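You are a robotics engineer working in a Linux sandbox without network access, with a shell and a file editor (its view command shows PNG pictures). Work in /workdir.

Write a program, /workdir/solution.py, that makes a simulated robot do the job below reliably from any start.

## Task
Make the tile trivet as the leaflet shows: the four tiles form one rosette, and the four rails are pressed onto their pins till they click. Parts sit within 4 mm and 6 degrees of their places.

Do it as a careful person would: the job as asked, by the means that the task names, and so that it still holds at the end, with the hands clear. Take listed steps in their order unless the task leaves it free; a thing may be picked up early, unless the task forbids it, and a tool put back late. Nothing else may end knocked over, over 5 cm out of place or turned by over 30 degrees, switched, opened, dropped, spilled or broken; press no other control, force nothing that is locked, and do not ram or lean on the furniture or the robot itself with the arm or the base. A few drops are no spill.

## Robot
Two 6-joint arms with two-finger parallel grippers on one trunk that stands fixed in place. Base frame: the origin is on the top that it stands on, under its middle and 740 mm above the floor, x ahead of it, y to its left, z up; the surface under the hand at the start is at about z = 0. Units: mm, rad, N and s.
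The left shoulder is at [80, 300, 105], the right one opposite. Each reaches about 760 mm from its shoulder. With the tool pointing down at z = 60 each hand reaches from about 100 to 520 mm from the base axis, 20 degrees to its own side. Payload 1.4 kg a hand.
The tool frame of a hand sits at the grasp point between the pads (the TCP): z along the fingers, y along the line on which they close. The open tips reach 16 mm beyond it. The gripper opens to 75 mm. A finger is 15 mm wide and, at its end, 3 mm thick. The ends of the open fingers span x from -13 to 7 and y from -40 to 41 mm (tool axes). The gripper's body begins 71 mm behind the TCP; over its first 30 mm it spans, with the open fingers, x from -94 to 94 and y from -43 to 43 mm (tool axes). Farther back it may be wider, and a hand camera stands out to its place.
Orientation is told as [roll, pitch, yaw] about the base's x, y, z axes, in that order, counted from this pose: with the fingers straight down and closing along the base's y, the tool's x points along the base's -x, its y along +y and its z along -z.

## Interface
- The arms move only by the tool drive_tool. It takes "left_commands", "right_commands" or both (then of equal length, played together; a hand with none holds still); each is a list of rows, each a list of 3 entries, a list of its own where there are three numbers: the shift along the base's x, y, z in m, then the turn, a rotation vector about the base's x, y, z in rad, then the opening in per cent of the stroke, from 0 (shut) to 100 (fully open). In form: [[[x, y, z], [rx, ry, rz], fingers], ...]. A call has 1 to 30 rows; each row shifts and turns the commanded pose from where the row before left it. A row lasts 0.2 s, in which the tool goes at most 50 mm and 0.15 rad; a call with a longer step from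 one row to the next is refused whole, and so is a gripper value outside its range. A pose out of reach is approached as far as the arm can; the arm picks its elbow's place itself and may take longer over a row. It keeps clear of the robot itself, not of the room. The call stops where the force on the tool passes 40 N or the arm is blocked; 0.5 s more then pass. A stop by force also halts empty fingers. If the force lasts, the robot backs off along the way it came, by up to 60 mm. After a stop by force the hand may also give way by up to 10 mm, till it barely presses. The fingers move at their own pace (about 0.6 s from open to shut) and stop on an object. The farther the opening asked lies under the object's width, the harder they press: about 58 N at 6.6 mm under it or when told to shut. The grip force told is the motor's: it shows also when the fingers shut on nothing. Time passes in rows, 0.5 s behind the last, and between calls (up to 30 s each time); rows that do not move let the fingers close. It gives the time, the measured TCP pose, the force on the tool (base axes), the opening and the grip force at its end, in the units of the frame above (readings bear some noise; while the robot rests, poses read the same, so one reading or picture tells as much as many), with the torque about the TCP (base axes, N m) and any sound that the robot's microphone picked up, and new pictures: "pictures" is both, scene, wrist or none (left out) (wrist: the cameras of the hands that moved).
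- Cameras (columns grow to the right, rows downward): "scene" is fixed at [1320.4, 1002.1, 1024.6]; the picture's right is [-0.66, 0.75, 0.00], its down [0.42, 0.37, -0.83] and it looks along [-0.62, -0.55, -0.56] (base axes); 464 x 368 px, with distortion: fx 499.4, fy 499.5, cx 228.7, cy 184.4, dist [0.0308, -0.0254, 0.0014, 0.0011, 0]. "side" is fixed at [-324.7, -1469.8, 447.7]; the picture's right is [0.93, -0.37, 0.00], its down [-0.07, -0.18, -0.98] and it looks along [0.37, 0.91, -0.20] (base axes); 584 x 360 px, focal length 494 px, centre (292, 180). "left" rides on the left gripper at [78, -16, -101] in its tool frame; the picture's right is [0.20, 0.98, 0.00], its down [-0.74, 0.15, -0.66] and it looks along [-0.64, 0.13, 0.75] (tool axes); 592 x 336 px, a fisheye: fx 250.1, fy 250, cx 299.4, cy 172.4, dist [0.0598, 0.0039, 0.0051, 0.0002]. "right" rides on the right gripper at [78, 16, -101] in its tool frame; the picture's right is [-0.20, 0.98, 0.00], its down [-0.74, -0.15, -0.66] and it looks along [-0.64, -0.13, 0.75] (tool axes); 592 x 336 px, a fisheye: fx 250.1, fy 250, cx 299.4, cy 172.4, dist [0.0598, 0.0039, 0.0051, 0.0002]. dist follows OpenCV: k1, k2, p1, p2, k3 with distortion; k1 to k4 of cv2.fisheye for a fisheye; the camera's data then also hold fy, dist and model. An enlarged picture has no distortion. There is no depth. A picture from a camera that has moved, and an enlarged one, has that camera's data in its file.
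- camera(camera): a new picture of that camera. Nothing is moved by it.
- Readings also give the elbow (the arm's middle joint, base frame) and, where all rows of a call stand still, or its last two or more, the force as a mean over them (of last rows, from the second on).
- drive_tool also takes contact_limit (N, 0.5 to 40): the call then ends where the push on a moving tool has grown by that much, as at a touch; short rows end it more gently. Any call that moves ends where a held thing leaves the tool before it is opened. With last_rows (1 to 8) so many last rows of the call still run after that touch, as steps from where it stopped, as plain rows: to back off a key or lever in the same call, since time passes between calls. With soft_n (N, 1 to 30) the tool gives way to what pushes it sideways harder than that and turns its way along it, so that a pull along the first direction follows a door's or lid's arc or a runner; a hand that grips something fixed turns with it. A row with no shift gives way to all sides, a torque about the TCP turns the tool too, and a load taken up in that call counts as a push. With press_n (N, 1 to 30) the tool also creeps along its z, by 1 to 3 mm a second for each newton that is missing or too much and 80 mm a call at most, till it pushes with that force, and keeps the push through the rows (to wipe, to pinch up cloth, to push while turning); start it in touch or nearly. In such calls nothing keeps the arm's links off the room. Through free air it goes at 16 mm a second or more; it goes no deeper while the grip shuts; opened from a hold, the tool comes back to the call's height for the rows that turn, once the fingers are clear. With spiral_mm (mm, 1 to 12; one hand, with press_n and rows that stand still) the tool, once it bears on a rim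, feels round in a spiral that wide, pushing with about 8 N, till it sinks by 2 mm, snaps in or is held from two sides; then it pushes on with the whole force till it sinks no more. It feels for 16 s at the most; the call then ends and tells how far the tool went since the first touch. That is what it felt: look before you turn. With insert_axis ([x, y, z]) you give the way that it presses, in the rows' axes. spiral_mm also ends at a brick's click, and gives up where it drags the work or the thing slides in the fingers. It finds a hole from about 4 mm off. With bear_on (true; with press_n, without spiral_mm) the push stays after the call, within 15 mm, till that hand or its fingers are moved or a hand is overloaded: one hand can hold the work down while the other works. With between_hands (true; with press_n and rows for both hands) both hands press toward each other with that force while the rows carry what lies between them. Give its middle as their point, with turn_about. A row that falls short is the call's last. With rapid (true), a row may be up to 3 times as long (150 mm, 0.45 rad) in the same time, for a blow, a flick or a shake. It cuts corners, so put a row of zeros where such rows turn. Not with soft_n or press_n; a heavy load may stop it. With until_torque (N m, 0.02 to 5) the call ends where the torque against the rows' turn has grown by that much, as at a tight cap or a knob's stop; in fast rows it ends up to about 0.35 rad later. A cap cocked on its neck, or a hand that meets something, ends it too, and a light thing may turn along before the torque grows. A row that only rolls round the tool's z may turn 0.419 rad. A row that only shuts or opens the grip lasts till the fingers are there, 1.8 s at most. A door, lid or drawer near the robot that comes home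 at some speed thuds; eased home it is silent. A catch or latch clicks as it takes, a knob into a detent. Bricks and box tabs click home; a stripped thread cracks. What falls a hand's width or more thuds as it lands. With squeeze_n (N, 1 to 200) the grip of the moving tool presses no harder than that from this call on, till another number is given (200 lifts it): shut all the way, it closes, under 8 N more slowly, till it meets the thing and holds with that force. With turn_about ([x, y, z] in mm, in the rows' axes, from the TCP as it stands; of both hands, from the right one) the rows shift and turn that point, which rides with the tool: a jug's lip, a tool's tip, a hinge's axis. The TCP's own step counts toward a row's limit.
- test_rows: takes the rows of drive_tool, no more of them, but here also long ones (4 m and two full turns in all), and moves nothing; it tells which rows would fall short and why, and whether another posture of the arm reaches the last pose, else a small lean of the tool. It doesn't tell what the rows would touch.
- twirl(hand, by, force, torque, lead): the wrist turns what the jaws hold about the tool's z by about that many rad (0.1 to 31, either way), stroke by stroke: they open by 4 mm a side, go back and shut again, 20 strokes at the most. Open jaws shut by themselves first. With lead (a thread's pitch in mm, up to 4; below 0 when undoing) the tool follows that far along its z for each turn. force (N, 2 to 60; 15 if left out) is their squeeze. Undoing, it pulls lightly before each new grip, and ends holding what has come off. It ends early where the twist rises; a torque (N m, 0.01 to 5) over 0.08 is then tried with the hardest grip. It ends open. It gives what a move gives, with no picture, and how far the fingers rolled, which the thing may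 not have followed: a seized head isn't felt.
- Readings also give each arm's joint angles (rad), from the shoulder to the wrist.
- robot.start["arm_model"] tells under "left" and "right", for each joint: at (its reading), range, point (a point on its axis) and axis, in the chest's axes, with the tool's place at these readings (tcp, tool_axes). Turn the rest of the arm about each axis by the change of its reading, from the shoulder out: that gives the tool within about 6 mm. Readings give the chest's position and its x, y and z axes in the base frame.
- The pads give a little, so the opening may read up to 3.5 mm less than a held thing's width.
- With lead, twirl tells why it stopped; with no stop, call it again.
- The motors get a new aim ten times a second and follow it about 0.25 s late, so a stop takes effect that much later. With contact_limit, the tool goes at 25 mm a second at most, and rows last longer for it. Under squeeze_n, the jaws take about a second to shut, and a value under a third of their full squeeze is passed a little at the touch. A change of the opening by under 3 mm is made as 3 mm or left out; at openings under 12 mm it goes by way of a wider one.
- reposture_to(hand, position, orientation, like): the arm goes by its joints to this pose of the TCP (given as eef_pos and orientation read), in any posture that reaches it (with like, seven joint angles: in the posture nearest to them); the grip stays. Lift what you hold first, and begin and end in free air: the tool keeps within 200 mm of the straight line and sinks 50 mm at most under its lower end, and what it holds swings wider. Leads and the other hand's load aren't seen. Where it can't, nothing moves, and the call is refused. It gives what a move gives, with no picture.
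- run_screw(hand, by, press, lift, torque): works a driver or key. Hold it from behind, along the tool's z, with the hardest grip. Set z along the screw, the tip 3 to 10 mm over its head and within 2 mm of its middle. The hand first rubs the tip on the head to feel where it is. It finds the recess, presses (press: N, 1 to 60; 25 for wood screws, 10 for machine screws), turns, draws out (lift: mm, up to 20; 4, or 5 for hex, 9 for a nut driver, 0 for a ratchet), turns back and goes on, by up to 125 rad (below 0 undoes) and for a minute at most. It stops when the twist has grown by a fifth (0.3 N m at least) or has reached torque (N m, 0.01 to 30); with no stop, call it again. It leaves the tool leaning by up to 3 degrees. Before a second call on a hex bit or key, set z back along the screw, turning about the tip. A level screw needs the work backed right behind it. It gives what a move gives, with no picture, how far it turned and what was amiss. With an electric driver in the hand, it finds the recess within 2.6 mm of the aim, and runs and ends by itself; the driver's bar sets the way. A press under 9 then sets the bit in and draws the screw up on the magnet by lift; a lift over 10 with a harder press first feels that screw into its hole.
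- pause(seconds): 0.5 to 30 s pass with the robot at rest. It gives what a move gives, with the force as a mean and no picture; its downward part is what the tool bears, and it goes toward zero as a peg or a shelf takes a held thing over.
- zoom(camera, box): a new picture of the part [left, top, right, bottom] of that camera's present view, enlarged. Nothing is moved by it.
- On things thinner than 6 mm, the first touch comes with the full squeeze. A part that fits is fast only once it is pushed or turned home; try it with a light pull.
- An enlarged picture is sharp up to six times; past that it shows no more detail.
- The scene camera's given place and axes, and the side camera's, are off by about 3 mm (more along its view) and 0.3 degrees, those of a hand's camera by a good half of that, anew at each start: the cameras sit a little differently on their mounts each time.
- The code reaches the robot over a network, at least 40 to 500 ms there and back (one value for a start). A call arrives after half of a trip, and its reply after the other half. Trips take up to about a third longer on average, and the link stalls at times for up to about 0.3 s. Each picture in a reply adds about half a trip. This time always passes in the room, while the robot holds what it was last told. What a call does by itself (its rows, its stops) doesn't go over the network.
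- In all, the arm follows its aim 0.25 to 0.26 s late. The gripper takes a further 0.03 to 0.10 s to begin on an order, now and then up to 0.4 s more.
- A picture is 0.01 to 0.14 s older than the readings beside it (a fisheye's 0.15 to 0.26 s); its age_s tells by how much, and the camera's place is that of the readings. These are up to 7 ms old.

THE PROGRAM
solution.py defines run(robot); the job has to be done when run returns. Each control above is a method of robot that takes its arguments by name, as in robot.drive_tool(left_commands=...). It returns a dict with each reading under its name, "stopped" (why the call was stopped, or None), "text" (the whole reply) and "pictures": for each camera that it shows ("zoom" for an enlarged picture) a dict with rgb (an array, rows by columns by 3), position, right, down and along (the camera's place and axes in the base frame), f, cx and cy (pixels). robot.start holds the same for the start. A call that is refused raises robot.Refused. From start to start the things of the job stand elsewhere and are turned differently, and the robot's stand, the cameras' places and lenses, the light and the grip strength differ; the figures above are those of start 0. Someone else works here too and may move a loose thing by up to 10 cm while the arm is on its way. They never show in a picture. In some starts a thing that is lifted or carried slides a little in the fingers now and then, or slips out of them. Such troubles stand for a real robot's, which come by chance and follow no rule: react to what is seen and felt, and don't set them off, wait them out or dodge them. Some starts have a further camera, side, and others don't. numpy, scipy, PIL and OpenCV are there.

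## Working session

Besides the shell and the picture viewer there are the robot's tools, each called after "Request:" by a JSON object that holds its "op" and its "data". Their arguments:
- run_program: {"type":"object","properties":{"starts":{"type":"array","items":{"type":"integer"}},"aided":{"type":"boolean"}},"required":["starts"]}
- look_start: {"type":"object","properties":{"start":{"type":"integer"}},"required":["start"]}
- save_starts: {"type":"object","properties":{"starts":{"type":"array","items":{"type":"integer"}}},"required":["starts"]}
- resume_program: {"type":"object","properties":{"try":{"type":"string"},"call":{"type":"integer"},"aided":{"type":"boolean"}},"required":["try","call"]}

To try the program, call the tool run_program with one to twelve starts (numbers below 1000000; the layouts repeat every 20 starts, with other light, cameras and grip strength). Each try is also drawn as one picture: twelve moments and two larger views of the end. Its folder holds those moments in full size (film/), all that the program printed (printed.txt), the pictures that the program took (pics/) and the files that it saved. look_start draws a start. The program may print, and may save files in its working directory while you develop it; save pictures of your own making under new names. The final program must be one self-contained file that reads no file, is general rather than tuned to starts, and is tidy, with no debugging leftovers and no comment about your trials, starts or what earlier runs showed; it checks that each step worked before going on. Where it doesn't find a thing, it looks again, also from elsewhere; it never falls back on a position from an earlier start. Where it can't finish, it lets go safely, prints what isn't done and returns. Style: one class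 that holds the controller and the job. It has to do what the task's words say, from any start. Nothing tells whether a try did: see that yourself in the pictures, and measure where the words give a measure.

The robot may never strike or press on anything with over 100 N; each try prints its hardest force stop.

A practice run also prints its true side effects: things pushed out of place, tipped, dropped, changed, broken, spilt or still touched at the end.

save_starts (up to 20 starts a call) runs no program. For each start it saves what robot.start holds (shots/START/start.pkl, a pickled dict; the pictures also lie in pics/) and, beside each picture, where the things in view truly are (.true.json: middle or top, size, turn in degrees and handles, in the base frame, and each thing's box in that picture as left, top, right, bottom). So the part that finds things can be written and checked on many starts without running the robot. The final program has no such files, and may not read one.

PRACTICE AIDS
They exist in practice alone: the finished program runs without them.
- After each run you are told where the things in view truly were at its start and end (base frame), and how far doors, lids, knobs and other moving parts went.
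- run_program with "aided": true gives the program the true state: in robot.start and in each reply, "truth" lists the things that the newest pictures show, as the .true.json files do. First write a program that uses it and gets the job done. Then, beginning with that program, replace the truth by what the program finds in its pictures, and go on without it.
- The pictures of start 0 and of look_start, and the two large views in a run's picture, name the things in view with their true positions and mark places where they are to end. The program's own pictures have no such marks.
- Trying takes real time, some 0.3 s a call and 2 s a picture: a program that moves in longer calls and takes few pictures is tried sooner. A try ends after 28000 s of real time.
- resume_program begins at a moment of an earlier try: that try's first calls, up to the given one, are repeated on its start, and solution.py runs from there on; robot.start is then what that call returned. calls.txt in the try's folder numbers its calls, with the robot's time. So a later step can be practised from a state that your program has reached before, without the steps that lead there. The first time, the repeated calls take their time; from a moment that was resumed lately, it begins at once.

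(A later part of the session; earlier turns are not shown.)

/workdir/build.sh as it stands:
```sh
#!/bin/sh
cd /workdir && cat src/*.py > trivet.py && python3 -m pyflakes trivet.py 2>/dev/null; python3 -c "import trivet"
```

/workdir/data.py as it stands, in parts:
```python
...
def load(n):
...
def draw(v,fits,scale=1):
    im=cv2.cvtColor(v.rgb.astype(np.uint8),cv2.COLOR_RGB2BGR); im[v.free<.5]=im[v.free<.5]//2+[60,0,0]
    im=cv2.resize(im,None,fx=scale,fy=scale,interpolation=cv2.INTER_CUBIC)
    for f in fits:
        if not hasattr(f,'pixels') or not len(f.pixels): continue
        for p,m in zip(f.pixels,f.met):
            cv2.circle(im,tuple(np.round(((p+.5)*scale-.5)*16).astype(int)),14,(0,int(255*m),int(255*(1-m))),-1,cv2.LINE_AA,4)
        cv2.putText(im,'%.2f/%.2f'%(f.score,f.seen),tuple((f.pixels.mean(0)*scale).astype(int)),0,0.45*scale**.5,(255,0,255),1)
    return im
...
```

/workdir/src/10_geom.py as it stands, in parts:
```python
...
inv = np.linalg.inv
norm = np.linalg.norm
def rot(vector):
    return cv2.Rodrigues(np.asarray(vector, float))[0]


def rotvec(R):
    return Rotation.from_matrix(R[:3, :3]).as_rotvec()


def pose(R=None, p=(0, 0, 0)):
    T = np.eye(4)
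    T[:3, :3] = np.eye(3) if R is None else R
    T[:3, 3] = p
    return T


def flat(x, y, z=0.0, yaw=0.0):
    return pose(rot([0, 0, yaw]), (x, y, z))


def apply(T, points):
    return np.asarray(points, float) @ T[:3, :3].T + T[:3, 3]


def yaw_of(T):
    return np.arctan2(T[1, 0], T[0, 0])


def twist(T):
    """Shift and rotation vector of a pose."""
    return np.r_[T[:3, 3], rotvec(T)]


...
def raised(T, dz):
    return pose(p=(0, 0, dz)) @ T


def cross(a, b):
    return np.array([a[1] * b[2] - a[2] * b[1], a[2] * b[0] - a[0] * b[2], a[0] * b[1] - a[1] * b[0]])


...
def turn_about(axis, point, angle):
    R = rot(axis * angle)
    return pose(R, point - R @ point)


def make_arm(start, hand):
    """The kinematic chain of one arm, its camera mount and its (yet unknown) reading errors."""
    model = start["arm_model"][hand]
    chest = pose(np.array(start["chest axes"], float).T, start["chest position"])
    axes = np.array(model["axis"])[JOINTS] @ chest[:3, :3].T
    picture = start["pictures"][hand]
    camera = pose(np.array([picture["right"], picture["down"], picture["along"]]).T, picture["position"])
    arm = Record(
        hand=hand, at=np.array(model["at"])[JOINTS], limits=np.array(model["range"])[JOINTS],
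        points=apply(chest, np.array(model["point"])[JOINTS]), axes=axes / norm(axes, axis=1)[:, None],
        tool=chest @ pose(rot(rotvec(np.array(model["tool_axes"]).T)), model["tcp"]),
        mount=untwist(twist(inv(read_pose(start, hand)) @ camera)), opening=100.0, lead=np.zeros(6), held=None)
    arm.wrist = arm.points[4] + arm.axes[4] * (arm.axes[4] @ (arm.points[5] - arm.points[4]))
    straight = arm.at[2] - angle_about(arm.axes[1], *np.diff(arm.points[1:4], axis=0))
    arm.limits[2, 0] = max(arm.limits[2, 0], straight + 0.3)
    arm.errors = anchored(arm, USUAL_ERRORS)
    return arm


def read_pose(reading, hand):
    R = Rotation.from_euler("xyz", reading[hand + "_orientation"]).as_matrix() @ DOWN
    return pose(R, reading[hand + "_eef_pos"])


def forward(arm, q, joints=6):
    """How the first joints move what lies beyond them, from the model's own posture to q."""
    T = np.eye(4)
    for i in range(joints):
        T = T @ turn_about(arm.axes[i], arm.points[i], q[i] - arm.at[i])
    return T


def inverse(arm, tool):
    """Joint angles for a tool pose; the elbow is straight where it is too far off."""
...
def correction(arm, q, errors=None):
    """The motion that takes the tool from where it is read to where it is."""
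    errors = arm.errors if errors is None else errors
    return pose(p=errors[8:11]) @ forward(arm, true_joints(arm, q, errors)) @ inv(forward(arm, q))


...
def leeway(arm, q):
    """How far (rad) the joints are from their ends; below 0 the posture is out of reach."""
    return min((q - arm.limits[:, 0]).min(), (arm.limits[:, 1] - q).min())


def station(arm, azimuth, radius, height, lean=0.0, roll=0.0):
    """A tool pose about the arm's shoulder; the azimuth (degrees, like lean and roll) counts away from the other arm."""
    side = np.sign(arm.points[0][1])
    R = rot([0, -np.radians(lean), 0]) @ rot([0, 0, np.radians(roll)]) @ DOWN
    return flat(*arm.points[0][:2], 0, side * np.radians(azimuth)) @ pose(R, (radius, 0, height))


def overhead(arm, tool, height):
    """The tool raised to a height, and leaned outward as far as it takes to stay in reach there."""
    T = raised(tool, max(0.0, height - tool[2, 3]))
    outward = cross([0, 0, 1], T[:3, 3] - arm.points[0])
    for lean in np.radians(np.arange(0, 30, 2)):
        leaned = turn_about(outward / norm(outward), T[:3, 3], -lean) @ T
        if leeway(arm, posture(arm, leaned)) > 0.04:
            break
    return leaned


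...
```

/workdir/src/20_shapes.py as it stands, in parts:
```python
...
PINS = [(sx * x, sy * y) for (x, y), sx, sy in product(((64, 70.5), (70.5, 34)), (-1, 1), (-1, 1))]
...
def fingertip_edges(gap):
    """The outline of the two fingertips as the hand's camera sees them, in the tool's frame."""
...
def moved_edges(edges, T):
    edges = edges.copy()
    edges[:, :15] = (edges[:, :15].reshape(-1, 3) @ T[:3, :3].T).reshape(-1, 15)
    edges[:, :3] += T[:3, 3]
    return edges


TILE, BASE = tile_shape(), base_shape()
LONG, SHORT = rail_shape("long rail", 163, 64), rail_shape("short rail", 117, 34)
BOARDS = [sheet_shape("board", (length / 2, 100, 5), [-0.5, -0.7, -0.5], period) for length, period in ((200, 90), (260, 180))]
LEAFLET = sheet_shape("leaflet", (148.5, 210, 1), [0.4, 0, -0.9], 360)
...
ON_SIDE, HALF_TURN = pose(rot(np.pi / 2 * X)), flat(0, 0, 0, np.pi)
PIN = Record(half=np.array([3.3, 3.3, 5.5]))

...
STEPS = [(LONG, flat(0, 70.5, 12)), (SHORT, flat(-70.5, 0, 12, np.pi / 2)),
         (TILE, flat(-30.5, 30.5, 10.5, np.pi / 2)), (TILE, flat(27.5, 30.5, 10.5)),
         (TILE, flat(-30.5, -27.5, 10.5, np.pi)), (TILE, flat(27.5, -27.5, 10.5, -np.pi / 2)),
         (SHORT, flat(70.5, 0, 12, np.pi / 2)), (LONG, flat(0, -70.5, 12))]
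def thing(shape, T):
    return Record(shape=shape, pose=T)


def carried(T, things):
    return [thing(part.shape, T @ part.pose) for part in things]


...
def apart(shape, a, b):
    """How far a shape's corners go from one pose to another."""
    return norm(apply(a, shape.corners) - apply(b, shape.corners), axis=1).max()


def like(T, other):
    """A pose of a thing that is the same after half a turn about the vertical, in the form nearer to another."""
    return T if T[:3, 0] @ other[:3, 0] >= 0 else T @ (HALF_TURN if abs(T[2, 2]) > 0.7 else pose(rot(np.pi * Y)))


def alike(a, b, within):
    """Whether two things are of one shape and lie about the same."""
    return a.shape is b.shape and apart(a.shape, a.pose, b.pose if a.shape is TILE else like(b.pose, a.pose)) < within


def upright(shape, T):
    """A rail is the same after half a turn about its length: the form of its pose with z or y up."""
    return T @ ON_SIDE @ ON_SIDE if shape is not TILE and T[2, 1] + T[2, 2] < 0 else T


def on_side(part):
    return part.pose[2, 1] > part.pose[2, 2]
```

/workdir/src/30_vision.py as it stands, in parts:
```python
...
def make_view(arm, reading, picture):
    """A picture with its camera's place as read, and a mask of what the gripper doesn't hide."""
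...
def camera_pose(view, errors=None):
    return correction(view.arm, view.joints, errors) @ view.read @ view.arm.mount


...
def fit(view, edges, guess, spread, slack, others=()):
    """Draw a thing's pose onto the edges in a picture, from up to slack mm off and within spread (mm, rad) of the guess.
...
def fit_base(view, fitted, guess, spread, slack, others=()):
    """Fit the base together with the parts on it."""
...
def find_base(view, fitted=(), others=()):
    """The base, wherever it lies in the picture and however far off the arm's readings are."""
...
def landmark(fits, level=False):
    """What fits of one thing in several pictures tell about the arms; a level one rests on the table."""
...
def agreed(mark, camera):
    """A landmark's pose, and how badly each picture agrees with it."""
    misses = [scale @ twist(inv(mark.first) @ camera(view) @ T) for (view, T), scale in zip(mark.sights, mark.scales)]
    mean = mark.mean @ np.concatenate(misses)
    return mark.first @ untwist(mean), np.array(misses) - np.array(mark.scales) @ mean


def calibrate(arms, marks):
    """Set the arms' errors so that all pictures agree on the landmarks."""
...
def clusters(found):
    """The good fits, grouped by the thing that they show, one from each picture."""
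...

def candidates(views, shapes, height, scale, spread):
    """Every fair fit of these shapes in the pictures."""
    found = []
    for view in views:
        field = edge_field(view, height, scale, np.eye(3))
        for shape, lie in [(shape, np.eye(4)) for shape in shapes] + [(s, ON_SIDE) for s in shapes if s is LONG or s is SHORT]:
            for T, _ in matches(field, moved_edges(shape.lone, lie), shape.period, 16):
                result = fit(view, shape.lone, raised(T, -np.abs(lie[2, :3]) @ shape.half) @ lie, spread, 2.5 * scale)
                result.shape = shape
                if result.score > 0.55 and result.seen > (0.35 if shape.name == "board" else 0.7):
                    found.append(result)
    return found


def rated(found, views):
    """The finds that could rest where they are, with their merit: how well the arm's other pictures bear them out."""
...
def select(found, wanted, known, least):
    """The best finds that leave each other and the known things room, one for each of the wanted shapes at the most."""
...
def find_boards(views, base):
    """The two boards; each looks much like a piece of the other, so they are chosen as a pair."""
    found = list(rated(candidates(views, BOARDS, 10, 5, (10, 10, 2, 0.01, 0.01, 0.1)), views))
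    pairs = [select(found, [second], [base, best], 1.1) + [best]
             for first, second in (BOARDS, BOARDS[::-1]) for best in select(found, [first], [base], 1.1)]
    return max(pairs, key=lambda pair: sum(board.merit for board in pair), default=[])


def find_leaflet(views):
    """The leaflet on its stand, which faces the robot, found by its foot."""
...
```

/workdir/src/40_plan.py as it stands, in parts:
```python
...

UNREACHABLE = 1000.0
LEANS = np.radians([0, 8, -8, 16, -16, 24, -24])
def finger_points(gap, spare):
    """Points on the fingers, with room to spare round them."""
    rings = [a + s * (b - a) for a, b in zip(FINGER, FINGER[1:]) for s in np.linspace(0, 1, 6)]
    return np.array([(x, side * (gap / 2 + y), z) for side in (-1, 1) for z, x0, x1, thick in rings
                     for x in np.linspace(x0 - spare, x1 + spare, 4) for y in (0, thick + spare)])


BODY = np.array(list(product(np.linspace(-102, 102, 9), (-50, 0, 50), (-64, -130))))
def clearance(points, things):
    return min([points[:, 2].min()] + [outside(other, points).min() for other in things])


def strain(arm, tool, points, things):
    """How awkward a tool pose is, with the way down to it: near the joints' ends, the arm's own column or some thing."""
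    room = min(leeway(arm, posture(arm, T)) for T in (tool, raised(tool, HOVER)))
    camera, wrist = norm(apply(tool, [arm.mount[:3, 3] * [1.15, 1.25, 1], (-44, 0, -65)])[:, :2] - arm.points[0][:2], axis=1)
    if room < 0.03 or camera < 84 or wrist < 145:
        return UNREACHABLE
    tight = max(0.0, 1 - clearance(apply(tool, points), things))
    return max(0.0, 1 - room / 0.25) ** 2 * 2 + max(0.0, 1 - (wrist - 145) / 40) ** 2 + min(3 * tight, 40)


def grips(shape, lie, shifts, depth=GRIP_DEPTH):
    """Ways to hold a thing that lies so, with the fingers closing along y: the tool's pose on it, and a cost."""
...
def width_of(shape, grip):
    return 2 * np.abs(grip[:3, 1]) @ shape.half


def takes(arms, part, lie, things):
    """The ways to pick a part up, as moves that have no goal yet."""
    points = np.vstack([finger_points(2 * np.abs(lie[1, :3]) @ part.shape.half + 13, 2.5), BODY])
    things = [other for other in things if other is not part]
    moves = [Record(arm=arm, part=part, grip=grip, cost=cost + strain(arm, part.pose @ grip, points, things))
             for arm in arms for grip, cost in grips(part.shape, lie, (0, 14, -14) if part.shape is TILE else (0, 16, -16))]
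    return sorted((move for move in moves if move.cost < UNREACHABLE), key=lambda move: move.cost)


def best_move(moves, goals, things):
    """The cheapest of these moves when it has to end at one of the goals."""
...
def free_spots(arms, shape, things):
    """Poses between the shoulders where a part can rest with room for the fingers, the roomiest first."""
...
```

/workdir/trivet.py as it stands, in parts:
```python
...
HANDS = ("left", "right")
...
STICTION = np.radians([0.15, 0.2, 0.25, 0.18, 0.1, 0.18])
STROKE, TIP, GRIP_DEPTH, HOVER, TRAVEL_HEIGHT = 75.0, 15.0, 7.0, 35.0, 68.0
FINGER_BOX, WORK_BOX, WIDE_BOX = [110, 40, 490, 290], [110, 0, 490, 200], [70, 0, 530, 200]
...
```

```bash
cd /workdir && python3 - <<'E'
p='src/10_geom.py'; s=open(p).read()
a=s.index('def overhead')
s=s[:a].rstrip()+'\n'
open(p,'w').write(s)

p='src/20_shapes.py'; s=open(p).read()
a=s.index('def upright'); b=s.index('def on_side')
s=s[:a]+'''def squared(shape, T):
    """A rail's pose, taken to lie square on a face: with its z up if it lies flat, with its y up if on its side."""
    if shape is TILE:
        return T
    across = cross(Z, T[:3, 0]) / norm(T[:2, 0])
    level = pose(np.array([T[:3, 0], across, cross(T[:3, 0], across)]).T, T[:3, 3])
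    return level if abs(T[2, 2]) > abs(T[2, 1]) else level @ ON_SIDE


'''+s[b:]
s=s.replace("PIN = Record(half=","PIN = Record(name=\"pin\", half=")
open(p,'w').write(s)

p='src/40_plan.py'; s=open(p).read()
s=s.replace('''def strain(''','''def overhead(arm, tool):
    """The tool raised for travel, clear of the arm's column, and leaned outward as far as it takes to stay in reach."""
    outward = (tool[:3, 3] - arm.points[0]) * [1, 1, 0]
    radius = norm(outward)
    T = pose(p=outward * max(0.0, 200 / radius - 1) + max(0.0, TRAVEL_HEIGHT - tool[2, 3]) * Z) @ tool
    leaned = [turn_about(cross(outward, Z) / radius, T[:3, 3], lean) @ T for lean in np.radians(np.arange(0, 16, 2))]
    return next((option for option in leaned if leeway(arm, posture(arm, option)) > 0.04), T)


def sweep(arm, first, last, fixtures):
    """Poses from one to another by even joint motion, never lower than the straight way, and drawn in past fixtures."""
    a, b = inverse(arm, first), inverse(arm, last)
    count = int(max(np.abs(b - a).max() / 0.13, norm(last[:3, 3] - first[:3, 3]) / 40)) + 1
    path = []
    for s in np.arange(1, count) / count:
        T = forward(arm, a + s * (b - a)) @ arm.tool
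        T = raised(T, max(0.0, first[2, 3] + s * (last[2, 3] - first[2, 3]) - T[2, 3]))
        inward = (arm.points[0] - T[:3, 3]) * [1, 1, 0]
        options = [pose(p=inward * share) @ T for share in np.arange(0, 0.3, 0.02)]
        path.append(next((option for option in options if clearance(apply(option, BODY), fixtures) > 4), T))
    return path + [last]


def strain(''')
s=s.replace('''def takes(''','''def backed(grip, distance):
    """A grip drawn back from the thing, square to its upper face."""
    axis = np.abs(grip[:3, 2]).argmax()
    return pose(p=-np.sign(grip[axis, 2]) * distance * np.eye(3)[axis]) @ grip


def centred(T):
    """A thing's pose in the tool's frame, once the fingers have shut on it."""
    axis = np.abs(T[1, :3]).argmax()
    return pose(rot(cross(T[:3, axis] * np.sign(T[1, axis]), Y)) @ T[:3, :3], T[:3, 3] * [1, 0, 1])


def takes(''')
open(p,'w').write(s)
E
cat > src/50_motion.py <<'E'

# ---------------------------------------------------------------- the job

# Where each hand looks from: azimuth, radius, height, lean and roll (see station).
SURVEY = [(45, 250, 160, 5), (5, 230, 160, 5), (-35, 250, 160, 5), (-55, 330, 150, 10), (-28, 380, 140, 12), (12, 370, 140, 12)]
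SEARCH = [(15, 400, 130, 8, 80), (-20, 400, 130, 8, -80), (-50, 400, 130, 8, 80), (-60, 270, 150, 0, -80),
          (-15, 240, 150, 0, 80), (40, 300, 150, 0, -80)]
PARK = (45, 270, 150)


class TrivetJob:
    """The controller and the job. A step that goes wrong raises RuntimeError and is begun anew after a look round."""

    def __init__(self, robot):
        self.robot, self.reading = robot, robot.start
        self.arms = [make_arm(robot.start, hand) for hand in HANDS]
        self.base, self.fitted, self.loose, self.fixtures, self.marks = None, [], [], [], []

    def things(self):
        pins = [thing(PIN, flat(x, y, 11)) for x, y in PINS]
        return self.loose + self.fixtures + carried(self.base, [thing(BASE, np.eye(4))] + pins + self.fitted)

    # ------------------------------------------------------------ moving

    def joints(self, arm):
        return inverse(arm, read_pose(self.reading, arm.hand))

    def tool(self, arm):
        return correction(arm, self.joints(arm)) @ read_pose(self.reading, arm.hand)

    def gap(self, arm):
        return self.reading[arm.hand + "_finger_gap"]

    def send(self, arm, rows, **options):
        for first in range(0, len(rows), 30):
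            commands = [[list(row[:3] / 1000), list(row[3:]), arm.opening] for row in rows[first:first + 30]]
            self.reading = self.robot.drive_tool(**{arm.hand + "_commands": commands}, **options)
            if self.reading["stopped"]:
                return False
        return True

    def drive(self, arm, path, stride=40.0, **options):
        """Lead the tool through the poses, each joint a little ahead to make up for its friction; False if stopped."""
        rows, last = [], self.joints(arm)
        aim = forward(arm, last + arm.lead) @ arm.tool
        for q in (posture(arm, T) for T in path):
            arm.lead = np.where(np.abs(q - last) > 3 * STICTION, np.sign(q - last) * STICTION, arm.lead)
            T = forward(arm, q + arm.lead) @ arm.tool
            step = np.r_[T[:3, 3] - aim[:3, 3], rotvec(T[:3, :3] @ aim[:3, :3].T)]
            count = int(max(norm(step[:3]) / stride, norm(step[3:]) / 0.14)) + 1
            rows, aim, last = rows + [step / count] * count, T, q
        return self.send(arm, rows, **options)

    def reach(self, arm, goal, tolerance=1.3, tries=4, stride=12.0):
        """Go straight to a pose and make up for what the soft joints leave of the way; gives what is still missing."""
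        for _ in range(tries):
            free = self.drive(arm, [goal], stride)
            miss = twist(inv(self.tool(arm)) @ goal)
            if not free or norm(miss * [1, 1, 1, 40, 40, 40]) < tolerance:
                break
        return goal[:3, 3] - self.tool(arm)[:3, 3]

    def travel(self, arm, goal):
        """Up, across and down to the goal, with the other hand out of the way."""
        for other in self.arms:
            if other is not arm and norm(self.tool(other)[:3, 3] - station(other, *PARK)[:3, 3]) > 60 and arm.parked:
                self.park(other)
        for _ in range(3):
            if self.tool(arm)[2, 3] < TRAVEL_HEIGHT - 30:
                self.drive(arm, [raised(self.tool(arm), 25)])
            first, last = overhead(arm, self.tool(arm)), overhead(arm, goal)
            self.drive(arm, [first] + sweep(arm, first, last, self.fixtures) + [goal])
            self.check_hold(arm)
            if norm(twist(inv(self.tool(arm)) @ goal) * [1, 1, 1, 100, 100, 100]) < 15:
                return
        raise RuntimeError("the %s hand doesn't get where it is sent" % arm.hand)

    def park(self, arm):
        arm.parked = False
        self.travel(arm, station(arm, *PARK))
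        arm.parked = True

    def set_gap(self, arm, gap):
        arm.opening = float(np.clip(gap / STROKE * 100, 0, 100))
        self.send(arm, [np.zeros(6)])

    def check_hold(self, arm):
        if arm.held and abs(self.gap(arm) + 1.5 - width_of(arm.held.shape, inv(arm.held.pose))) > 4:
            raise RuntimeError("the %s isn't held as it should be" % arm.held.shape.name)

    # ------------------------------------------------------------ seeing

    def view(self, arm, box):
        return make_view(arm, self.reading, self.robot.zoom(camera=arm.hand, box=box)["pictures"]["zoom"])

    def measure_mount(self, arm):
        """Find the camera's place on the gripper from how it sees the open fingertips."""
        self.set_gap(arm, STROKE)
        view = self.view(arm, FINGER_BOX)
        view.free[:] = 1
        tool = camera_pose(view) @ inv(arm.mount)
        found = fit(view, fingertip_edges(self.gap(arm)), tool, (3, 3, 3, 1e-4, 1e-4, 1e-4), 7)
        if found.score > 0.5:
            arm.mount = inv(found.to_camera)

    def survey(self, stations):
        """Look over the table with both hands, and find the base, the loose parts and what else stands there."""
        views = []
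        for arm in self.arms:
            for spot in stations:
                self.travel(arm, station(arm, *spot))
                if arm.opening:
                    self.set_gap(arm, 0)
                views.append(self.view(arm, WIDE_BOX))
            self.park(arm)
        sights = sorted(filter(None, (find_base(view, self.fitted) for view in views)), key=lambda f: -f.score * f.seen)
        if not sights:
            raise RuntimeError("the base isn't in sight")
        base = landmark([f for f in sights if apart(BASE, like(f.pose, sights[0].pose), sights[0].pose) < 70], level=True)
        calibrate(self.arms, self.marks + [base])
        wanted = [shape for shape, _ in STEPS[len(self.fitted):]]
        found = candidates(views, [shape for shape in (TILE, LONG, SHORT) if any(shape is other for other in wanted)])
        self.marks += [base] + [landmark(group) for group in clusters(found)]
        calibrate(self.arms, self.marks)
        self.base = agreed(base, camera_pose)[0]
        if not self.fitted:
            self.base = self.base if self.base[:2, 1] @ (self.base[:2, 3] - self.arms[0].points[0][:2]) > 0 else self.base @ HALF_TURN
        plate = thing(BASE, self.base)
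        self.fixtures = find_boards(views, plate) + find_leaflet(views)
        found = list(rated(found, views))
        self.loose = [thing(part.shape, squared(part.shape, agreed(landmark([part] + [f for f in found if f.score > 0.7 and alike(part, f, 15)]), camera_pose)[0]))
                      for part in select(found, wanted, [plate] + carried(self.base, self.fitted), 1.25)]

    def inspect(self, arm, part):
        """Measure a loose part from just above it."""
        view = self.view(arm, WORK_BOX)
        spread = (6, 6, 4, 0.08 if part.shape is TILE else 0.02, 0.08, 0.08)
        found = max((fit(view, part.shape.lone, pose(p=shift) @ part.pose, spread, 8) for shift in NEARBY), key=lambda f: f.score)
        if found.score < 0.6 or found.seen < 0.35:
            raise RuntimeError("the %s isn't where it was" % part.shape.name)
        part.pose = squared(part.shape, found.pose)

    def measure_hold(self, arm, view):
        """Measure how the part sits between the fingers."""
        self.check_hold(arm)
        tool, held = camera_pose(view) @ inv(arm.mount), centred(arm.held.pose)
        turn, middle = pose(held[:3, :3]), tool @ pose(p=held[:3, 3])
        edges, best = moved_edges(arm.held.shape.edges, turn), None
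        for shift, pitch in product((0, 8, -8), (0, 0.15, -0.15)):
            found = fit(view, edges, middle @ pose(rot(pitch * Y), shift * X), (4, 0.6, 3, 0.012, 0.08, 0.012), 6)
            best = found if best is None or found.score > best.score + 0.03 else best
            if best.score > 0.8:
                break
        if best.score < 0.5:
            raise RuntimeError("the %s has slid in the fingers" % arm.held.shape.name)
        arm.held.pose = inv(tool) @ best.pose @ turn
        return thing(arm.held.shape, best.pose @ turn)

    def watch(self, arm, placed=()):
        """Measure the base, and the part in the hand, in one picture. Placed are parts on the base that aren't fitted yet."""
        view = self.view(arm, WORK_BOX)
        held = [self.measure_hold(arm, view)] if arm.held else []
        found = fit_base(view, self.fitted, self.base, (6, 6, 4, 0.02, 0.02, 0.04), 8, held + carried(self.base, placed))
        if found.score < 0.6:
            found = find_base(view, self.fitted, held)
            if not found:
                raise RuntimeError("the base isn't where it was")
        self.base = found.pose if self.fitted else like(found.pose, self.base)
        return view

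    def measure(self, arm, part):
        """Measure a part that lies on the base; its pose counts from the base's."""
        view = self.watch(arm, [part])
        found = fit(view, part.shape.edges, self.base @ part.pose, (5, 5, 3, 0.03, 0.05, 0.08), 7, carried(self.base, self.fitted))
        if found.score < 0.55:
            raise RuntimeError("the %s isn't on its place" % part.shape.name)
        part.pose = inv(self.base) @ found.pose

    # ------------------------------------------------------------ planning

    def direct(self, part, place, things):
        """The best way to take a part straight to its place."""
        if on_side(part):
            return Record(cost=UNREACHABLE)
        if part.shape is TILE:
            return best_move(takes(self.arms, part, flat(0, 0, 0, yaw_of(place)), things), [self.base @ LANDING @ place], things)
        goals = [self.base @ raised(place, 8) @ turn for turn in (np.eye(4), HALF_TURN)]
        return best_move(takes(self.arms, part, np.eye(4), things), goals, things)

    def detour(self, part, place, things):
        """The best way to a spot from which the part can go straight to its place, in another grip or the other hand."""
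        things = [other for other in things if other is not part]
        lies = [ON_SIDE] if on_side(part) else [np.eye(4)] + [flat(0, 0, 0, np.pi / 2)] * (part.shape is TILE)
        tipped = turn_about(X, -part.shape.half, np.radians(40)) if on_side(part) else np.eye(4)
        moves = sorted((move for lie in lies for move in takes(self.arms, part, lie, things)), key=lambda move: move.cost)[:24]
        options = []
        for spot, turn in product(free_spots(self.arms, part.shape, things)[:300] if moves else [], (np.eye(4), HALF_TURN)):
            move = best_move(moves, [spot @ turn @ tipped], things)
            if move.cost < UNREACHABLE:
                move.rest = spot @ turn
                move.cost += DETOUR_COST + min(self.direct(thing(part.shape, move.rest), place, things).cost, 60)
                options.append(move)
                if move.cost < DETOUR_COST + moves[0].cost + 0.15 * len(options):
                    break
        return min(options, key=lambda move: move.cost, default=Record(cost=UNREACHABLE))

    def plan(self, shape, place):
        """Choose the part for this place, with the later places in mind, and the way to move it."""
        things, parts = self.things(), [part for part in self.loose if part.shape is shape]
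        if not parts:
            raise RuntimeError("no %s is in sight" % shape.name)
        places = [place] + [later for other, later in STEPS[len(self.fitted) + 1:] if other is shape]
        moves = [[self.direct(part, goal, things) for goal in places] for part in parts]
        costs = np.array([[min(move.cost, 2 * DETOUR_COST) for move in row] for row in moves])
        rows, columns = linear_sum_assignment(costs - UNREACHABLE * (np.arange(len(places)) == 0))
        row = rows[columns == 0][0]
        move = moves[row][0]
        if move.cost > DETOUR_COST + 2:
            move = min(move, self.detour(parts[row], place, things), key=lambda option: option.cost)
        if move.cost >= UNREACHABLE:
            raise RuntimeError("the %s is out of reach" % shape.name)
        return move

    # ------------------------------------------------------------ handling

    def pick(self, arm, part, grip):
        self.travel(arm, part.pose @ backed(grip, HOVER))
        self.set_gap(arm, width_of(part.shape, grip) + 14)
        self.inspect(arm, part)
        self.reach(arm, part.pose @ backed(grip, 14), 2.5, 2)
        self.inspect(arm, part)
        if norm(self.reach(arm, part.pose @ grip)) > 3.5:
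            raise RuntimeError("the fingers don't get down beside the %s" % part.shape.name)
        arm.held = thing(part.shape, centred(inv(self.tool(arm)) @ part.pose))
        self.loose = [other for other in self.loose if other is not part]
        self.set_gap(arm, 0)
        self.check_hold(arm)
        self.drive(arm, [part.pose @ backed(grip, 20)], 10)
        self.measure_hold(arm, self.view(arm, WORK_BOX))

    def release(self, arm, extra):
        """Open the fingers by so much and draw them back; gives where the part was let go."""
        part, grip = thing(arm.held.shape, self.tool(arm) @ arm.held.pose), inv(arm.held.pose)
        arm.held = None
        self.set_gap(arm, width_of(part.shape, grip) + extra)
        self.drive(arm, [part.pose @ backed(grip, 26)], 9)
        return part

    def set_down(self, arm, goal):
        self.travel(arm, raised(goal, 20) @ inv(arm.held.pose))
        self.measure_hold(arm, self.view(arm, WORK_BOX))
        self.reach(arm, raised(goal, 0.5) @ inv(arm.held.pose), 2.0, 2, 6)
        return self.release(arm, 8)

    def align(self, arm, place, tolerance, tries=8):
        """Bring the held part to a pose over the base, as the hand's camera sees both."""
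        for attempt in range(tries):
            self.watch(arm)
            part = inv(self.base) @ self.tool(arm) @ arm.held.pose
            miss = apply(part, arm.held.shape.corners) - apply(place, arm.held.shape.corners)
            if norm(miss * [1, 1, 0.45], axis=1).max() < tolerance * (1 + 0.08 * attempt):
                return
            self.reach(arm, self.base @ place @ inv(arm.held.pose), tolerance * 0.7, 3)

    def lay_tile(self, arm, place):
        """Set the tile down with room for the fingers, against its neighbour on one side."""
        self.align(arm, pose(p=(3.5, 0, 18)) @ LANDING @ place, 2.0)
        self.align(arm, pose(p=(2.5, 0, 2.5)) @ LANDING @ place, 2.0, 2)
        self.reach(arm, self.base @ pose(p=(-0.7, 0, 0)) @ LANDING @ place @ inv(arm.held.pose), 1.0, 2)
        return self.release(arm, 4)

    def hang_rail(self, arm, place):
        """Lower the rail onto its pins."""
        for _ in range(5):
            self.align(arm, raised(place, 13.5), 0.9)
            miss = self.reach(arm, self.base @ raised(place, 5.5) @ inv(arm.held.pose), 2.0, 1, 2.0)
            print('descent miss', miss, self.reading[arm.hand + '_ft_force'])
            if miss[2] > -3:
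                return self.release(arm, 5)
            self.reach(arm, self.base @ raised(place, 14) @ inv(arm.held.pose), 2.0, 1)
        raise RuntimeError("the %s doesn't go onto its pins" % arm.held.shape.name)

    def touch_pose(self, arm, frame):
        """The arm, this one if it can, and the pose that put the shut fingertips on a frame's origin, flat across its y."""
        points, things = np.vstack([finger_points(0, 0.5), BODY]), self.fixtures + self.loose
        options = [(cost + strain(other, frame @ grip, points, things) + 3 * (other is not arm), other, grip)
                   for other in self.arms for grip, cost in grips(Record(half=np.zeros(3)), np.eye(4), [0], 0)]
        return min(options, key=lambda option: option[0])[1:]

    def press_rail(self, arm, rail, place):
        top = place @ flat(0, 0, rail.shape.half[2])
        arm, grip = self.touch_pose(arm, self.base @ top)
        self.hover(arm, self.base @ raised(top, 22) @ grip)
        self.measure(arm, rail)
        print('before press', twist(inv(place) @ rail.pose))
        self.reach(arm, self.base @ raised(top, rail.pose[2, 3] - place[2, 3] + 2) @ grip, 1.5, 2)
        for force in (8, 15, 22, 30):
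            self.send(arm, [np.zeros(6)] * 6, press_n=force)
            print('press', force, (inv(self.base @ top) @ self.tool(arm) @ inv(grip))[:3, 3], self.reading['text'])
            if 'click' in self.reading['text']:
                break
        self.reach(arm, self.base @ raised(top, 22) @ grip, 4, 2)
        self.measure(arm, rail)
        print('after press', twist(inv(place) @ rail.pose))

    def hover(self, arm, goal):
        """Bring the shut fingers over the base."""
        if norm(twist(inv(self.tool(arm)) @ goal) * [1, 1, 1, 100, 100, 100]) < 70:
            self.drive(arm, [goal])
        else:
            self.travel(arm, goal)
        if arm.opening:
            self.set_gap(arm, 0)

    def push_tile(self, arm, tile, place):
        """Push the tile into the corner, across and along in turn, till it sits tight."""
        for attempt in range(6):
            slack = slack_of(tile, place)
            print('slack', slack, twist(inv(place) @ tile.pose))
            if attempt and slack.max() < 1.1 + 0.1 * attempt:
                return
            way = np.eye(4) if slack[1] > 1.1 or slack[1] > slack[0] else flat(0, 0, 0, np.pi / 2)
            aside = -13 * np.sign(place[1, 3]) if way[0, 0] < 0.5 else tile.pose[0, 3] - place[0, 3]
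            end = pose(p=place[:3, 3]) @ way @ flat(aside, -29 - 3.7, 5 - 6)
            start = end @ flat(0, -slack[int(way[0, 0] > 0.5)] - 3.5)
            arm, grip = self.touch_pose(arm, self.base @ start)
            self.hover(arm, self.base @ raised(start, 24) @ grip)
            self.measure(arm, tile)
            start = end @ flat(0, -slack_of(tile, place)[int(way[0, 0] > 0.5)] - 3.5)
            self.reach(arm, self.base @ raised(start, 10) @ grip, 1.5, 3)
            self.reach(arm, self.base @ start @ grip, 2.0, 2)
            print('push miss', self.reach(arm, self.base @ end @ flat(0, 1.5) @ grip, 1.2, 3, 4.0))
            self.drive(arm, [self.base @ T @ grip for T in (end @ flat(0, -3), end @ flat(0, -3, 26))], 12)
            tile.pose = pose(p=(place[:3, 3] - tile.pose[:3, 3]) * np.abs(way[:3, 1])) @ tile.pose
            self.measure(arm, tile)
        raise RuntimeError("the tile doesn't go into its place")

    # ------------------------------------------------------------ the steps

    def fit_part(self, shape, place):
        for _ in range(3):
            move = self.plan(shape, place)
            arm = move.arm
            self.pick(arm, move.part, move.grip)
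            if not hasattr(move, "rest"):
                break
            self.set_down(arm, move.goal)
            self.loose.append(thing(shape, move.rest))
        else:
            raise RuntimeError("the %s can't be brought to its place" % shape.name)
        if shape is not TILE:
            place = like(place, inv(self.base) @ move.goal)
        self.travel(arm, self.base @ raised(place if shape is not TILE else LANDING @ place, 28) @ inv(arm.held.pose))
        part = (self.lay_tile if shape is TILE else self.hang_rail)(arm, place)
        part.pose = inv(self.base) @ part.pose
        (self.push_tile if shape is TILE else self.press_rail)(arm, part, place)
        self.fitted.append(part if shape is TILE else thing(shape, place))

    def run(self):
        for arm in self.arms:
            self.park(arm)
            self.measure_mount(arm)
        self.survey(SURVEY)
        for shape, place in STEPS:
            self.fit_part(shape, place)
        for arm in self.arms:
            self.park(arm)


def run(robot):
    TrivetJob(robot).run()
E
python3 - <<'E'
p='/workdir/src/10_geom.py'; s=open(p).read()
s=s.replace("held=None)","held=None, parked=False)")
open(p,'w').write(s)
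p='/workdir/src/30_vision.py'; s=open(p).read()
s=s.replace("def candidates(views, shapes, height, scale, spread):","def candidates(views, shapes, height=18, scale=2.5, spread=(8, 8, 8, 0.1, 0.1, 0.1)):")
s=s.replace("HUE = ","NEARBY = [(0, 0, 0), (9, 0, 0), (-9, 0, 0), (0, 9, 0), (0, -9, 0)]\nHUE = ")
open(p,'w').write(s)
p='/workdir/src/40_plan.py'; s=open(p).read()
s=s.replace("UNREACHABLE = 1000.0","UNREACHABLE, DETOUR_COST = 1000.0, 8.0\nLANDING = flat(0, -9)  # a tile is set down this far from its place, to leave room for the inner finger")
s+='''

def slack_of(tile, place):
    """How far a tile's outer edges stand off from where they lie when it is tight: along the base's x, and along its y."""
    now, tight = apply(tile.pose, TILE.corners), apply(place, TILE.corners)
    return np.array([now[:, 0].max() - tight[:, 0].max(), tight[:, 1].min() - now[:, 1].min()])
'''
open(p,'w').write(s)
E
./build.sh
cat > t13.py <<'E'
from data import *
import time,sys
SH={'base':BASE,'tile':TILE,'long rail':LONG,'short rail':SHORT,'leaflet':LEAFLET}
for n in map(int,sys.argv[1:]) if sys.argv[1:] else range(20,40):
    arms,T=pickle.load(open('v/things%d.pkl'%n,'rb'))
    T=[thing(SH.get(a) or BOARDS[int(h[0]>110)],p) for a,h,p in T]
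    j=TrivetJob.__new__(TrivetJob); j.arms=arms; j.fitted=[]; j.base=T[0].pose
    j.base = j.base if j.base[:2, 1] @ (j.base[:2, 3] - arms[0].points[0][:2]) > 0 else j.base @ HALF_TURN
    j.fixtures=[x for x in T if x.shape.name in('board','leaflet')]; j.loose=[thing(x.shape,squared(x.shape,x.pose)) for x in T[1:] if x.shape.name not in('board','leaflet')]
    out=[];t0=time.time()
    for shape,place in STEPS:
        for k in range(3):
            try: m=j.plan(shape,place)
            except RuntimeError as e: out.append('FAIL '+str(e)); break
            j.loose=[x for x in j.loose if x is not m.part]
            lean=np.degrees(np.arccos(np.abs(m.grip[:3,2]).max()))
            if hasattr(m,'rest'):
                j.loose.append(thing(shape,m.rest)); out.append('[%s%.0f/%.0f@%d,%d,%d]'%(m.arm.hand[0],m.cost,lean,*m.rest[:3,3]))
            else: out.append('%s%.0f/%.0f'%(m.arm.hand[0].upper(),m.cost,lean)); break
        j.fitted.append(thing(shape,place))
    print(n,'%.0fs'%(time.time()-t0),' '.join(out),flush=True)
E
python3 t13.py
```

```text
20 4s [r8/0@149,0,6] L0/0 L0/0 L0/0 L1/0 L0/0 L0/0 R1/8 R2/16
21 3s R0/0 R3/8 L0/0 L0/0 L0/8 L0/0 R0/0 R2/16
22 3s L3/16 L0/8 L0/0 L0/0 L0/0 L0/0 L0/0 R0/0
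23 2s R0/8 R0/0 L0/8 L1/8 L2/16 L0/0 R0/0 R0/0
24 3s R0/0 L0/0 L0/0 L0/0 L0/0 L0/0 R1/8 L4/16
25 3s R1/8 L0/8 L0/0 L0/0 L0/0 L2/8 L0/0 R5/24
26 3s R0/0 R0/0 L0/0 L0/0 L0/0 L0/0 R0/0 R0/0
27 3s L2/8 L0/0 L0/0 L0/0 L1/8 L0/0 L0/0 R1/8
28 3s L3/16 L0/0 L1/8 L0/0 L1/8 L0/0 L2/8 R1/8
29 3s R0/0 R0/0 L2/0 L0/0 L0/0 L2/0 [r9/0@389,0,6] R0/0 R0/0
30 3s R2/8 L2/8 L2/16 L0/0 L0/0 L0/0 R3/16 L2/16
31 3s R1/8 [r8/0@149,0,6] L0/0 L0/0 L1/8 L0/0 L0/0 R0/0 R0/0
32 3s R1/8 L0/0 L1/8 L0/0 L0/0 L0/0 R1/0 R0/8
33 3s R0/0 R1/8 L1/0 L1/8 L1/8 L0/0 R0/0 R1/8
34 3s R2/8 L0/0 L0/0 L2/8 L0/0 L0/0 R2/16 L6/24
35 3s R1/8 L0/0 L0/0 L0/0 L0/0 L0/0 R1/8 L0/0
36 3s R0/0 R0/0 R0/0 L3/8 L0/0 L0/0 R0/0 R0/0
37 3s R1/8 R2/16 L0/8 L0/0 L4/0 L0/0 R0/0 R0/0
38 3s R1/8 R1/8 L0/0 L1/8 L0/0 L3/16 R1/0 R0/0
39 3s R4/24 R7/24 L0/8 L0/0 L0/0 L0/0 R0/0 R0/0
```

```bash
cd /workdir && df -h /workdir | tail -1 && cat > dev.py <<'E'
"""Logging harness for practice runs."""
import sys,os,pickle,time,traceback,copy
sys.path.insert(0,'/workdir')
import trivet
from trivet import *
np.set_printoptions(precision=2,suppress=True,linewidth=190)
_fit=trivet.fit
CUR={'fits':None}
def fit_(view,edges,guess,spread,slack,others=()):
    r=_fit(view,edges,guess,spread,slack,others)
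    if CUR['fits'] is not None and hasattr(r,'pixels'): CUR['fits'].append((id(edges) if len(edges)<1 else (len(edges)>330,tuple(spread)),r))
    return r
trivet.fit=fit_
def draw(v,fits):
    im=cv2.cvtColor(v.rgb.astype(np.uint8),cv2.COLOR_RGB2BGR)
    for f in fits:
        if not len(f.pixels): continue
        for p,m in zip(f.pixels,f.met):
            cv2.circle(im,tuple(np.round(p*16).astype(int)),14,(0,int(255*m),int(255*(1-m))),-1,cv2.LINE_AA,4)
    for k,f in enumerate(fits): cv2.putText(im,'%.2f/%.2f'%(f.score,f.seen),(5,585-20*k),0,0.6,(255,0,255),2)
    return im
def tw(T): d=twist(T); return np.r_[d[:3],np.degrees(d[3:])]
class Proxy:
    def __init__(s,robot): s.robot=robot; s.start=robot.start; s.calls=0; s.pics=0; s.truth=robot.start.get('truth')
    def __getattr__(s,name):
        f=getattr(s.robot,name)
        def g(**k):
            s.calls+=1; r=f(**k)
            if name=='zoom': s.pics+=1; s.truth=r.get('truth')
            t=r.get('text','')
            if r.get('stopped') or 'reach' in t or r.get('sound'): print('   !! call',s.calls,name,'stopped:',r.get('stopped'),'| sound:',r.get('sound'),'|',[l for l in t.split('\n') if 'reach' in l or 'short' in l][:1] if 'reach' in t else '')
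            return r
        return g
class Dev(TrivetJob):
    save=True
    def __init__(s,robot):
        super().__init__(Proxy(robot)); s.last=None; s.n=0; os.makedirs('o',exist_ok=True); s.depth=0
    def flush(s):
        if s.last is not None:
            v,tag,state=s.last; best={}
            for k,f in CUR['fits'] or []:
                if k not in best or f.score>best[k].score: best[k]=f
            im=draw(v,list(best.values())); cv2.putText(im,'%d %s'%(s.n,tag),(5,20),0,0.7,(0,0,255),2)
            cv2.imwrite('o/%03d.jpg'%s.n,im,[cv2.IMWRITE_JPEG_QUALITY,85])
            if s.save: pickle.dump(state,open('o/%03d.pkl'%s.n,'wb'))
            s.scores=' '.join('%.2f/%.2f'%(f.score,f.seen) for f in best.values())
        s.last=None; CUR['fits']=None
    def view(s,arm,box):
        s.flush(); v=super().view(arm,box); s.n+=1
        tag='>'.join(f.name for f in traceback.extract_stack()[-7:-1] if 'trivet' in f.filename)[-45:]
        pk=lambda L:[(x.shape.name,x.pose) for x in L]
        a=copy.copy(arm); a.held=pk([arm.held])[0] if arm.held else None
        w=copy.copy(v); w.arm=a; w.rgb=cv2.imencode('.jpg',v.rgb.astype(np.uint8),[cv2.IMWRITE_JPEG_QUALITY,97,cv2.IMWRITE_JPEG_SAMPLING_FACTOR,cv2.IMWRITE_JPEG_SAMPLING_FACTOR_444])[1]; w.free=np.packbits(v.free>.5)
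        s.last=(v,tag,pickle.loads(pickle.dumps(dict(view=w,tag=tag,base=s.base,fitted=pk(s.fitted),loose=pk(s.loose),truth=s.robot.truth,call=s.robot.calls))))
        CUR['fits']=[] if box==WORK_BOX else None
        return v
    def say(s,*a): print('%3d/%3d'%(s.robot.calls,s.n),*a,flush=True)
    def survey(s,*a):
        try: super().survey(*a)
        finally:
            if s.base is not None: s.say('survey base',s.base[:2,3],np.degrees(yaw_of(s.base)).round(1),'loose',[(x.shape.name[0],x.pose[:3,3].round().astype(int).tolist()) for x in s.loose],'fixtures',len(s.fixtures))
    def plan(s,*a):
        s.checkpoint(); m=super().plan(*a); s.say('PLAN step',len(s.fitted),m.part.shape.name,m.part.pose[:3,3],m.arm.hand,'cost %.1f'%m.cost,'lean %.0f'%np.degrees(np.arccos(np.abs(m.grip[:3,2]).max())),'via %s'%m.rest[:3,3] if hasattr(m,'rest') else ''); return m
    def checkpoint(s):
        pk=lambda L:[(x.shape.name,x.shape.half,x.pose) for x in L]
        if not any(a.held for a in s.arms): pickle.dump(dict(arms=s.arms,base=s.base,fitted=pk(s.fitted),loose=pk(s.loose),fixtures=pk(s.fixtures)),open('state%d.pkl'%s.robot.calls,'wb'))
    def inspect(s,arm,part):
        T=part.pose
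        try: super().inspect(arm,part)
        finally: s.flush(); s.say('inspect',tw(inv(T)@part.pose),s.scores)
    def pick(s,arm,part,grip):
        super().pick(arm,part,grip); s.flush(); s.say('picked gap',s.gap(arm),'hold',tw(grip@arm.held.pose),s.scores)
    def watch(s,arm,*a,**k):
        B=s.base; H=arm.held.pose if arm.held else None
        try: return super().watch(arm,*a,**k)
        finally:
            if H is not None:
                s.flush(); T=inv(s.base)@s.tool(arm)@arm.held.pose; P=STEPS[len(s.fitted)][1]; P=P if arm.held.shape is TILE else like(P,T)
                s.say('watch dbase',tw(inv(B)@s.base)[[0,1,2,5]],'dhold',tw(inv(H)@arm.held.pose),'off',T[:3,3]-P[:3,3],tw(T@inv(P))[3:],s.scores)
    def measure(s,arm,part):
        B=s.base
        try: return super().measure(arm,part)
        finally:
            s.flush(); T=part.pose; P=STEPS[min(len(s.fitted),7)][1]; P=P if part.shape is TILE else like(P,T)
            s.say('measure dbase',tw(inv(B)@s.base)[[0,1,2,5]],'off',T[:3,3]-P[:3,3],tw(T@inv(P))[3:],s.scores)
def restore(robot,path,cls=Dev):
    st=pickle.load(open(path,'rb')); j=cls.__new__(cls)
    SH={'base':BASE,'tile':TILE,'long rail':LONG,'short rail':SHORT,'leaflet':LEAFLET}
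    un=lambda L:[thing(SH.get(a) or BOARDS[int(h[0]>110)],p) for a,h,p in L]
    j.robot=Proxy(robot); j.reading=robot.start; j.arms=st['arms']; j.base=st['base']; j.marks=[]
    j.fitted,j.loose,j.fixtures=un(st['fitted']),un(st['loose']),un(st['fixtures']); j.last=None; j.n=0; os.makedirs('o',exist_ok=True)
    if 'left_eef_pos' not in j.reading: j.reading=robot.pause(seconds=.5)
    return j
def go(j,f=None):
    t0=time.time()
    try: (f or j.run)()
    except Exception: traceback.print_exc(file=sys.stdout)
    j.flush(); print('real time %.0f s, %d pictures'%(time.time()-t0,j.n))
E
cat > solution.py <<'E'
import sys; sys.path.insert(0,'/workdir')
from dev import *
def run(robot): go(Dev(robot))
E
```

```text
/dev/vda        252G  2.7G   79G   4% /
```

Request:
{"op": "run_program", "data": {"starts": [26], "aided": true}}

```text
start 26: the program ran to its end; ended at 166 s after 127 calls; force stops 0; side effects: none; picture: runs/015_start26/film.png
truly, at the start (base frame, mm): trivet base middle [269.0, -46.0, 11.0], turned 70.0 degrees; patterned tile middle [207.0, 284.0, 10.0], turned 154.0 degrees; patterned tile middle [204.0, 173.0, 11.0], turned -125.0 degrees; patterned tile middle [464.0, 223.0, 11.0], turned 5.0 degrees; patterned tile middle [321.0, 154.0, 15.0], turned -82.0 degrees; long rail middle [423.0, -351.0, 17.0], turned 88.0 degrees; short rail middle [299.0, -229.0, 17.0], turned -10.0 degrees; long rail middle [209.0, -285.0, 17.0], turned -88.0 degrees; short rail middle [284.0, -421.0, 17.0], turned -155.0 degrees; rail board middle [335.0, -323.0, 5.0], turned -90.0 degrees; tile board middle [335.0, 189.0, 5.0], turned -94.0 degrees; jar carrier middle [575.0, -413.0, 16.0], turned -90.0 degrees; trivet leaflet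 middle [585.0, -89.0, 133.0], turned -88.0 degrees
truly, at the end (base frame, mm): trivet base middle [269.0, -46.0, 11.0], turned 70.0 degrees; patterned tile middle [193.0, 338.0, 5.0], turned 160.0 degrees; patterned tile middle [204.0, 173.0, 11.0], turned -125.0 degrees; patterned tile middle [464.0, 223.0, 11.0], turned 5.0 degrees; patterned tile middle [321.0, 154.0, 15.0], turned -82.0 degrees; long rail middle [423.0, -351.0, 17.0], turned 88.0 degrees; short rail middle [293.0, 20.0, 18.0], turned 70.0 degrees; long rail middle [335.0, -70.0, 18.0], turned -110.0 degrees; short rail middle [284.0, -421.0, 17.0], turned -155.0 degrees; tile board middle [335.0, 189.0, 5.0], turned -94.0 degrees; rail board middle [335.0, -323.0, 5.0], turned -90.0 degrees; jar carrier middle [575.0, -413.0, 16.0], turned -90.0 degrees
.19, 18.69]
right_moment: [-0.01, 0.23, 0.05]
right_finger_gap: 0.0
right_grip_force: 45.4
right_joint angles: [1.054, 0.456, 0.0, 1.607, 1.063, 1.595, -1.768]
right_elbow: [127.1, -182.2, 341.9]
right joints allow a turn about the tool's z of: [4.014, -0.175]
chest position: [-0.1, -0.0, 105.1]
chest axes: [[1.0, 0.0, 0.0002], [0.0, 1.0, 0.0], [-0.0002, 0.0, 1.0]]
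heard: snap
press 30 [ 0.37 -0.03 -1.86] time: 149.8
left_eef_pos: [248.4, 491.1, 151.2]
left_orientation: [0.0, 0.01, 0.787]
left_ft_force: [0.2, -0.5, -0.2]
left_mean force: [0.25, 0.29, -0.09]
left_moment: [0.01, -0.03, -0.04]
left_finger_gap: 0.0
left_grip_force: 45.1
left_joint angles: [-0.791, 0.168, 0.0, 1.541, 1.443, 1.571, -0.003]
left_elbow: [104.9, 346.0, 365.1]
right_eef_pos: [294.5, 18.7, 39.4]
right_orientation: [-0.019, 0.042, 2.822]
right_ft_force: [-5.8, -1.7, 27.0]
right_mean force: [-3.81, -0.94, 25.79]
right_moment: [-0.05, 0.31, 0.06]
right_finger_gap: 0.0
right_grip_force: 45.7
right_joint angles: [1.061, 0.447, 0.0, 1.627, 1.04, 1.607, -1.763]
right_elbow: [125.2, -183.1, 342.8]
right joints allow a turn about the tool's z of: [4.014, -0.175]
chest position: [-0.1, -0.0, 105.1]
chest axes: [[1.0, 0.0, 0.0003], [0.0, 1.0, 0.0], [-0.0003, 0.0, 1.0]]
122/ 36 measure dbase [ 0.14  0.51 -0.01 -0.36] off [0.22 1.02 4.31] [-3.59  2.29  0.3 ] 0.90/0.44 0.92/0.46
after press [-1.02  0.22  4.31 -0.04 -0.06  0.01]
122/ 36 PLAN step 2 tile [207.77 285.4    9.84] left cost 0.4 lean 0 
127/ 37 inspect [-0.  0. -0.  0.  0. -0.] 0.22/1.00
Traceback (most recent call last):
  File "/workdir/dev.py", line 96, in go
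    try: (f or j.run)()
         ~~~~~~~~~~~~^^
  File "/workdir/trivet.py", line 1112, in run
    self.fit_part(shape, place)
    ~~~~~~~~~~~~~^^^^^^^^^^^^^^
  File "/workdir/trivet.py", line 1091, in fit_part
    self.pick(arm, move.part, move.grip)
    ~~~~~~~~~^^^^^^^^^^^^^^^^^^^^^^^^^^^
  File "/workdir/dev.py", line 72, in pick
    super().pick(arm,part,grip); s.flush(); s.say('picked gap',s.gap(arm),'hold',tw(grip@arm.held.pose),s.scores)
    ~~~~~~~~~~~~^^^^^^^^^^^^^^^
  File "/workdir/trivet.py", line 976, in pick
    self.inspect(arm, part)
    ~~~~~~~~~~~~^^^^^^^^^^^
  File "/workdir/dev.py", line 69, in inspect
    try: super().inspect(arm,part)
         ~~~~~~~~~~~~~~~^^^^^^^^^^
  File "/workdir/trivet.py", line 887, in inspect
    raise RuntimeError("the %s isn't where it was" % part.shape.name)
RuntimeError: the tile isn't where it was
real time 190 s, 37 pictures
```

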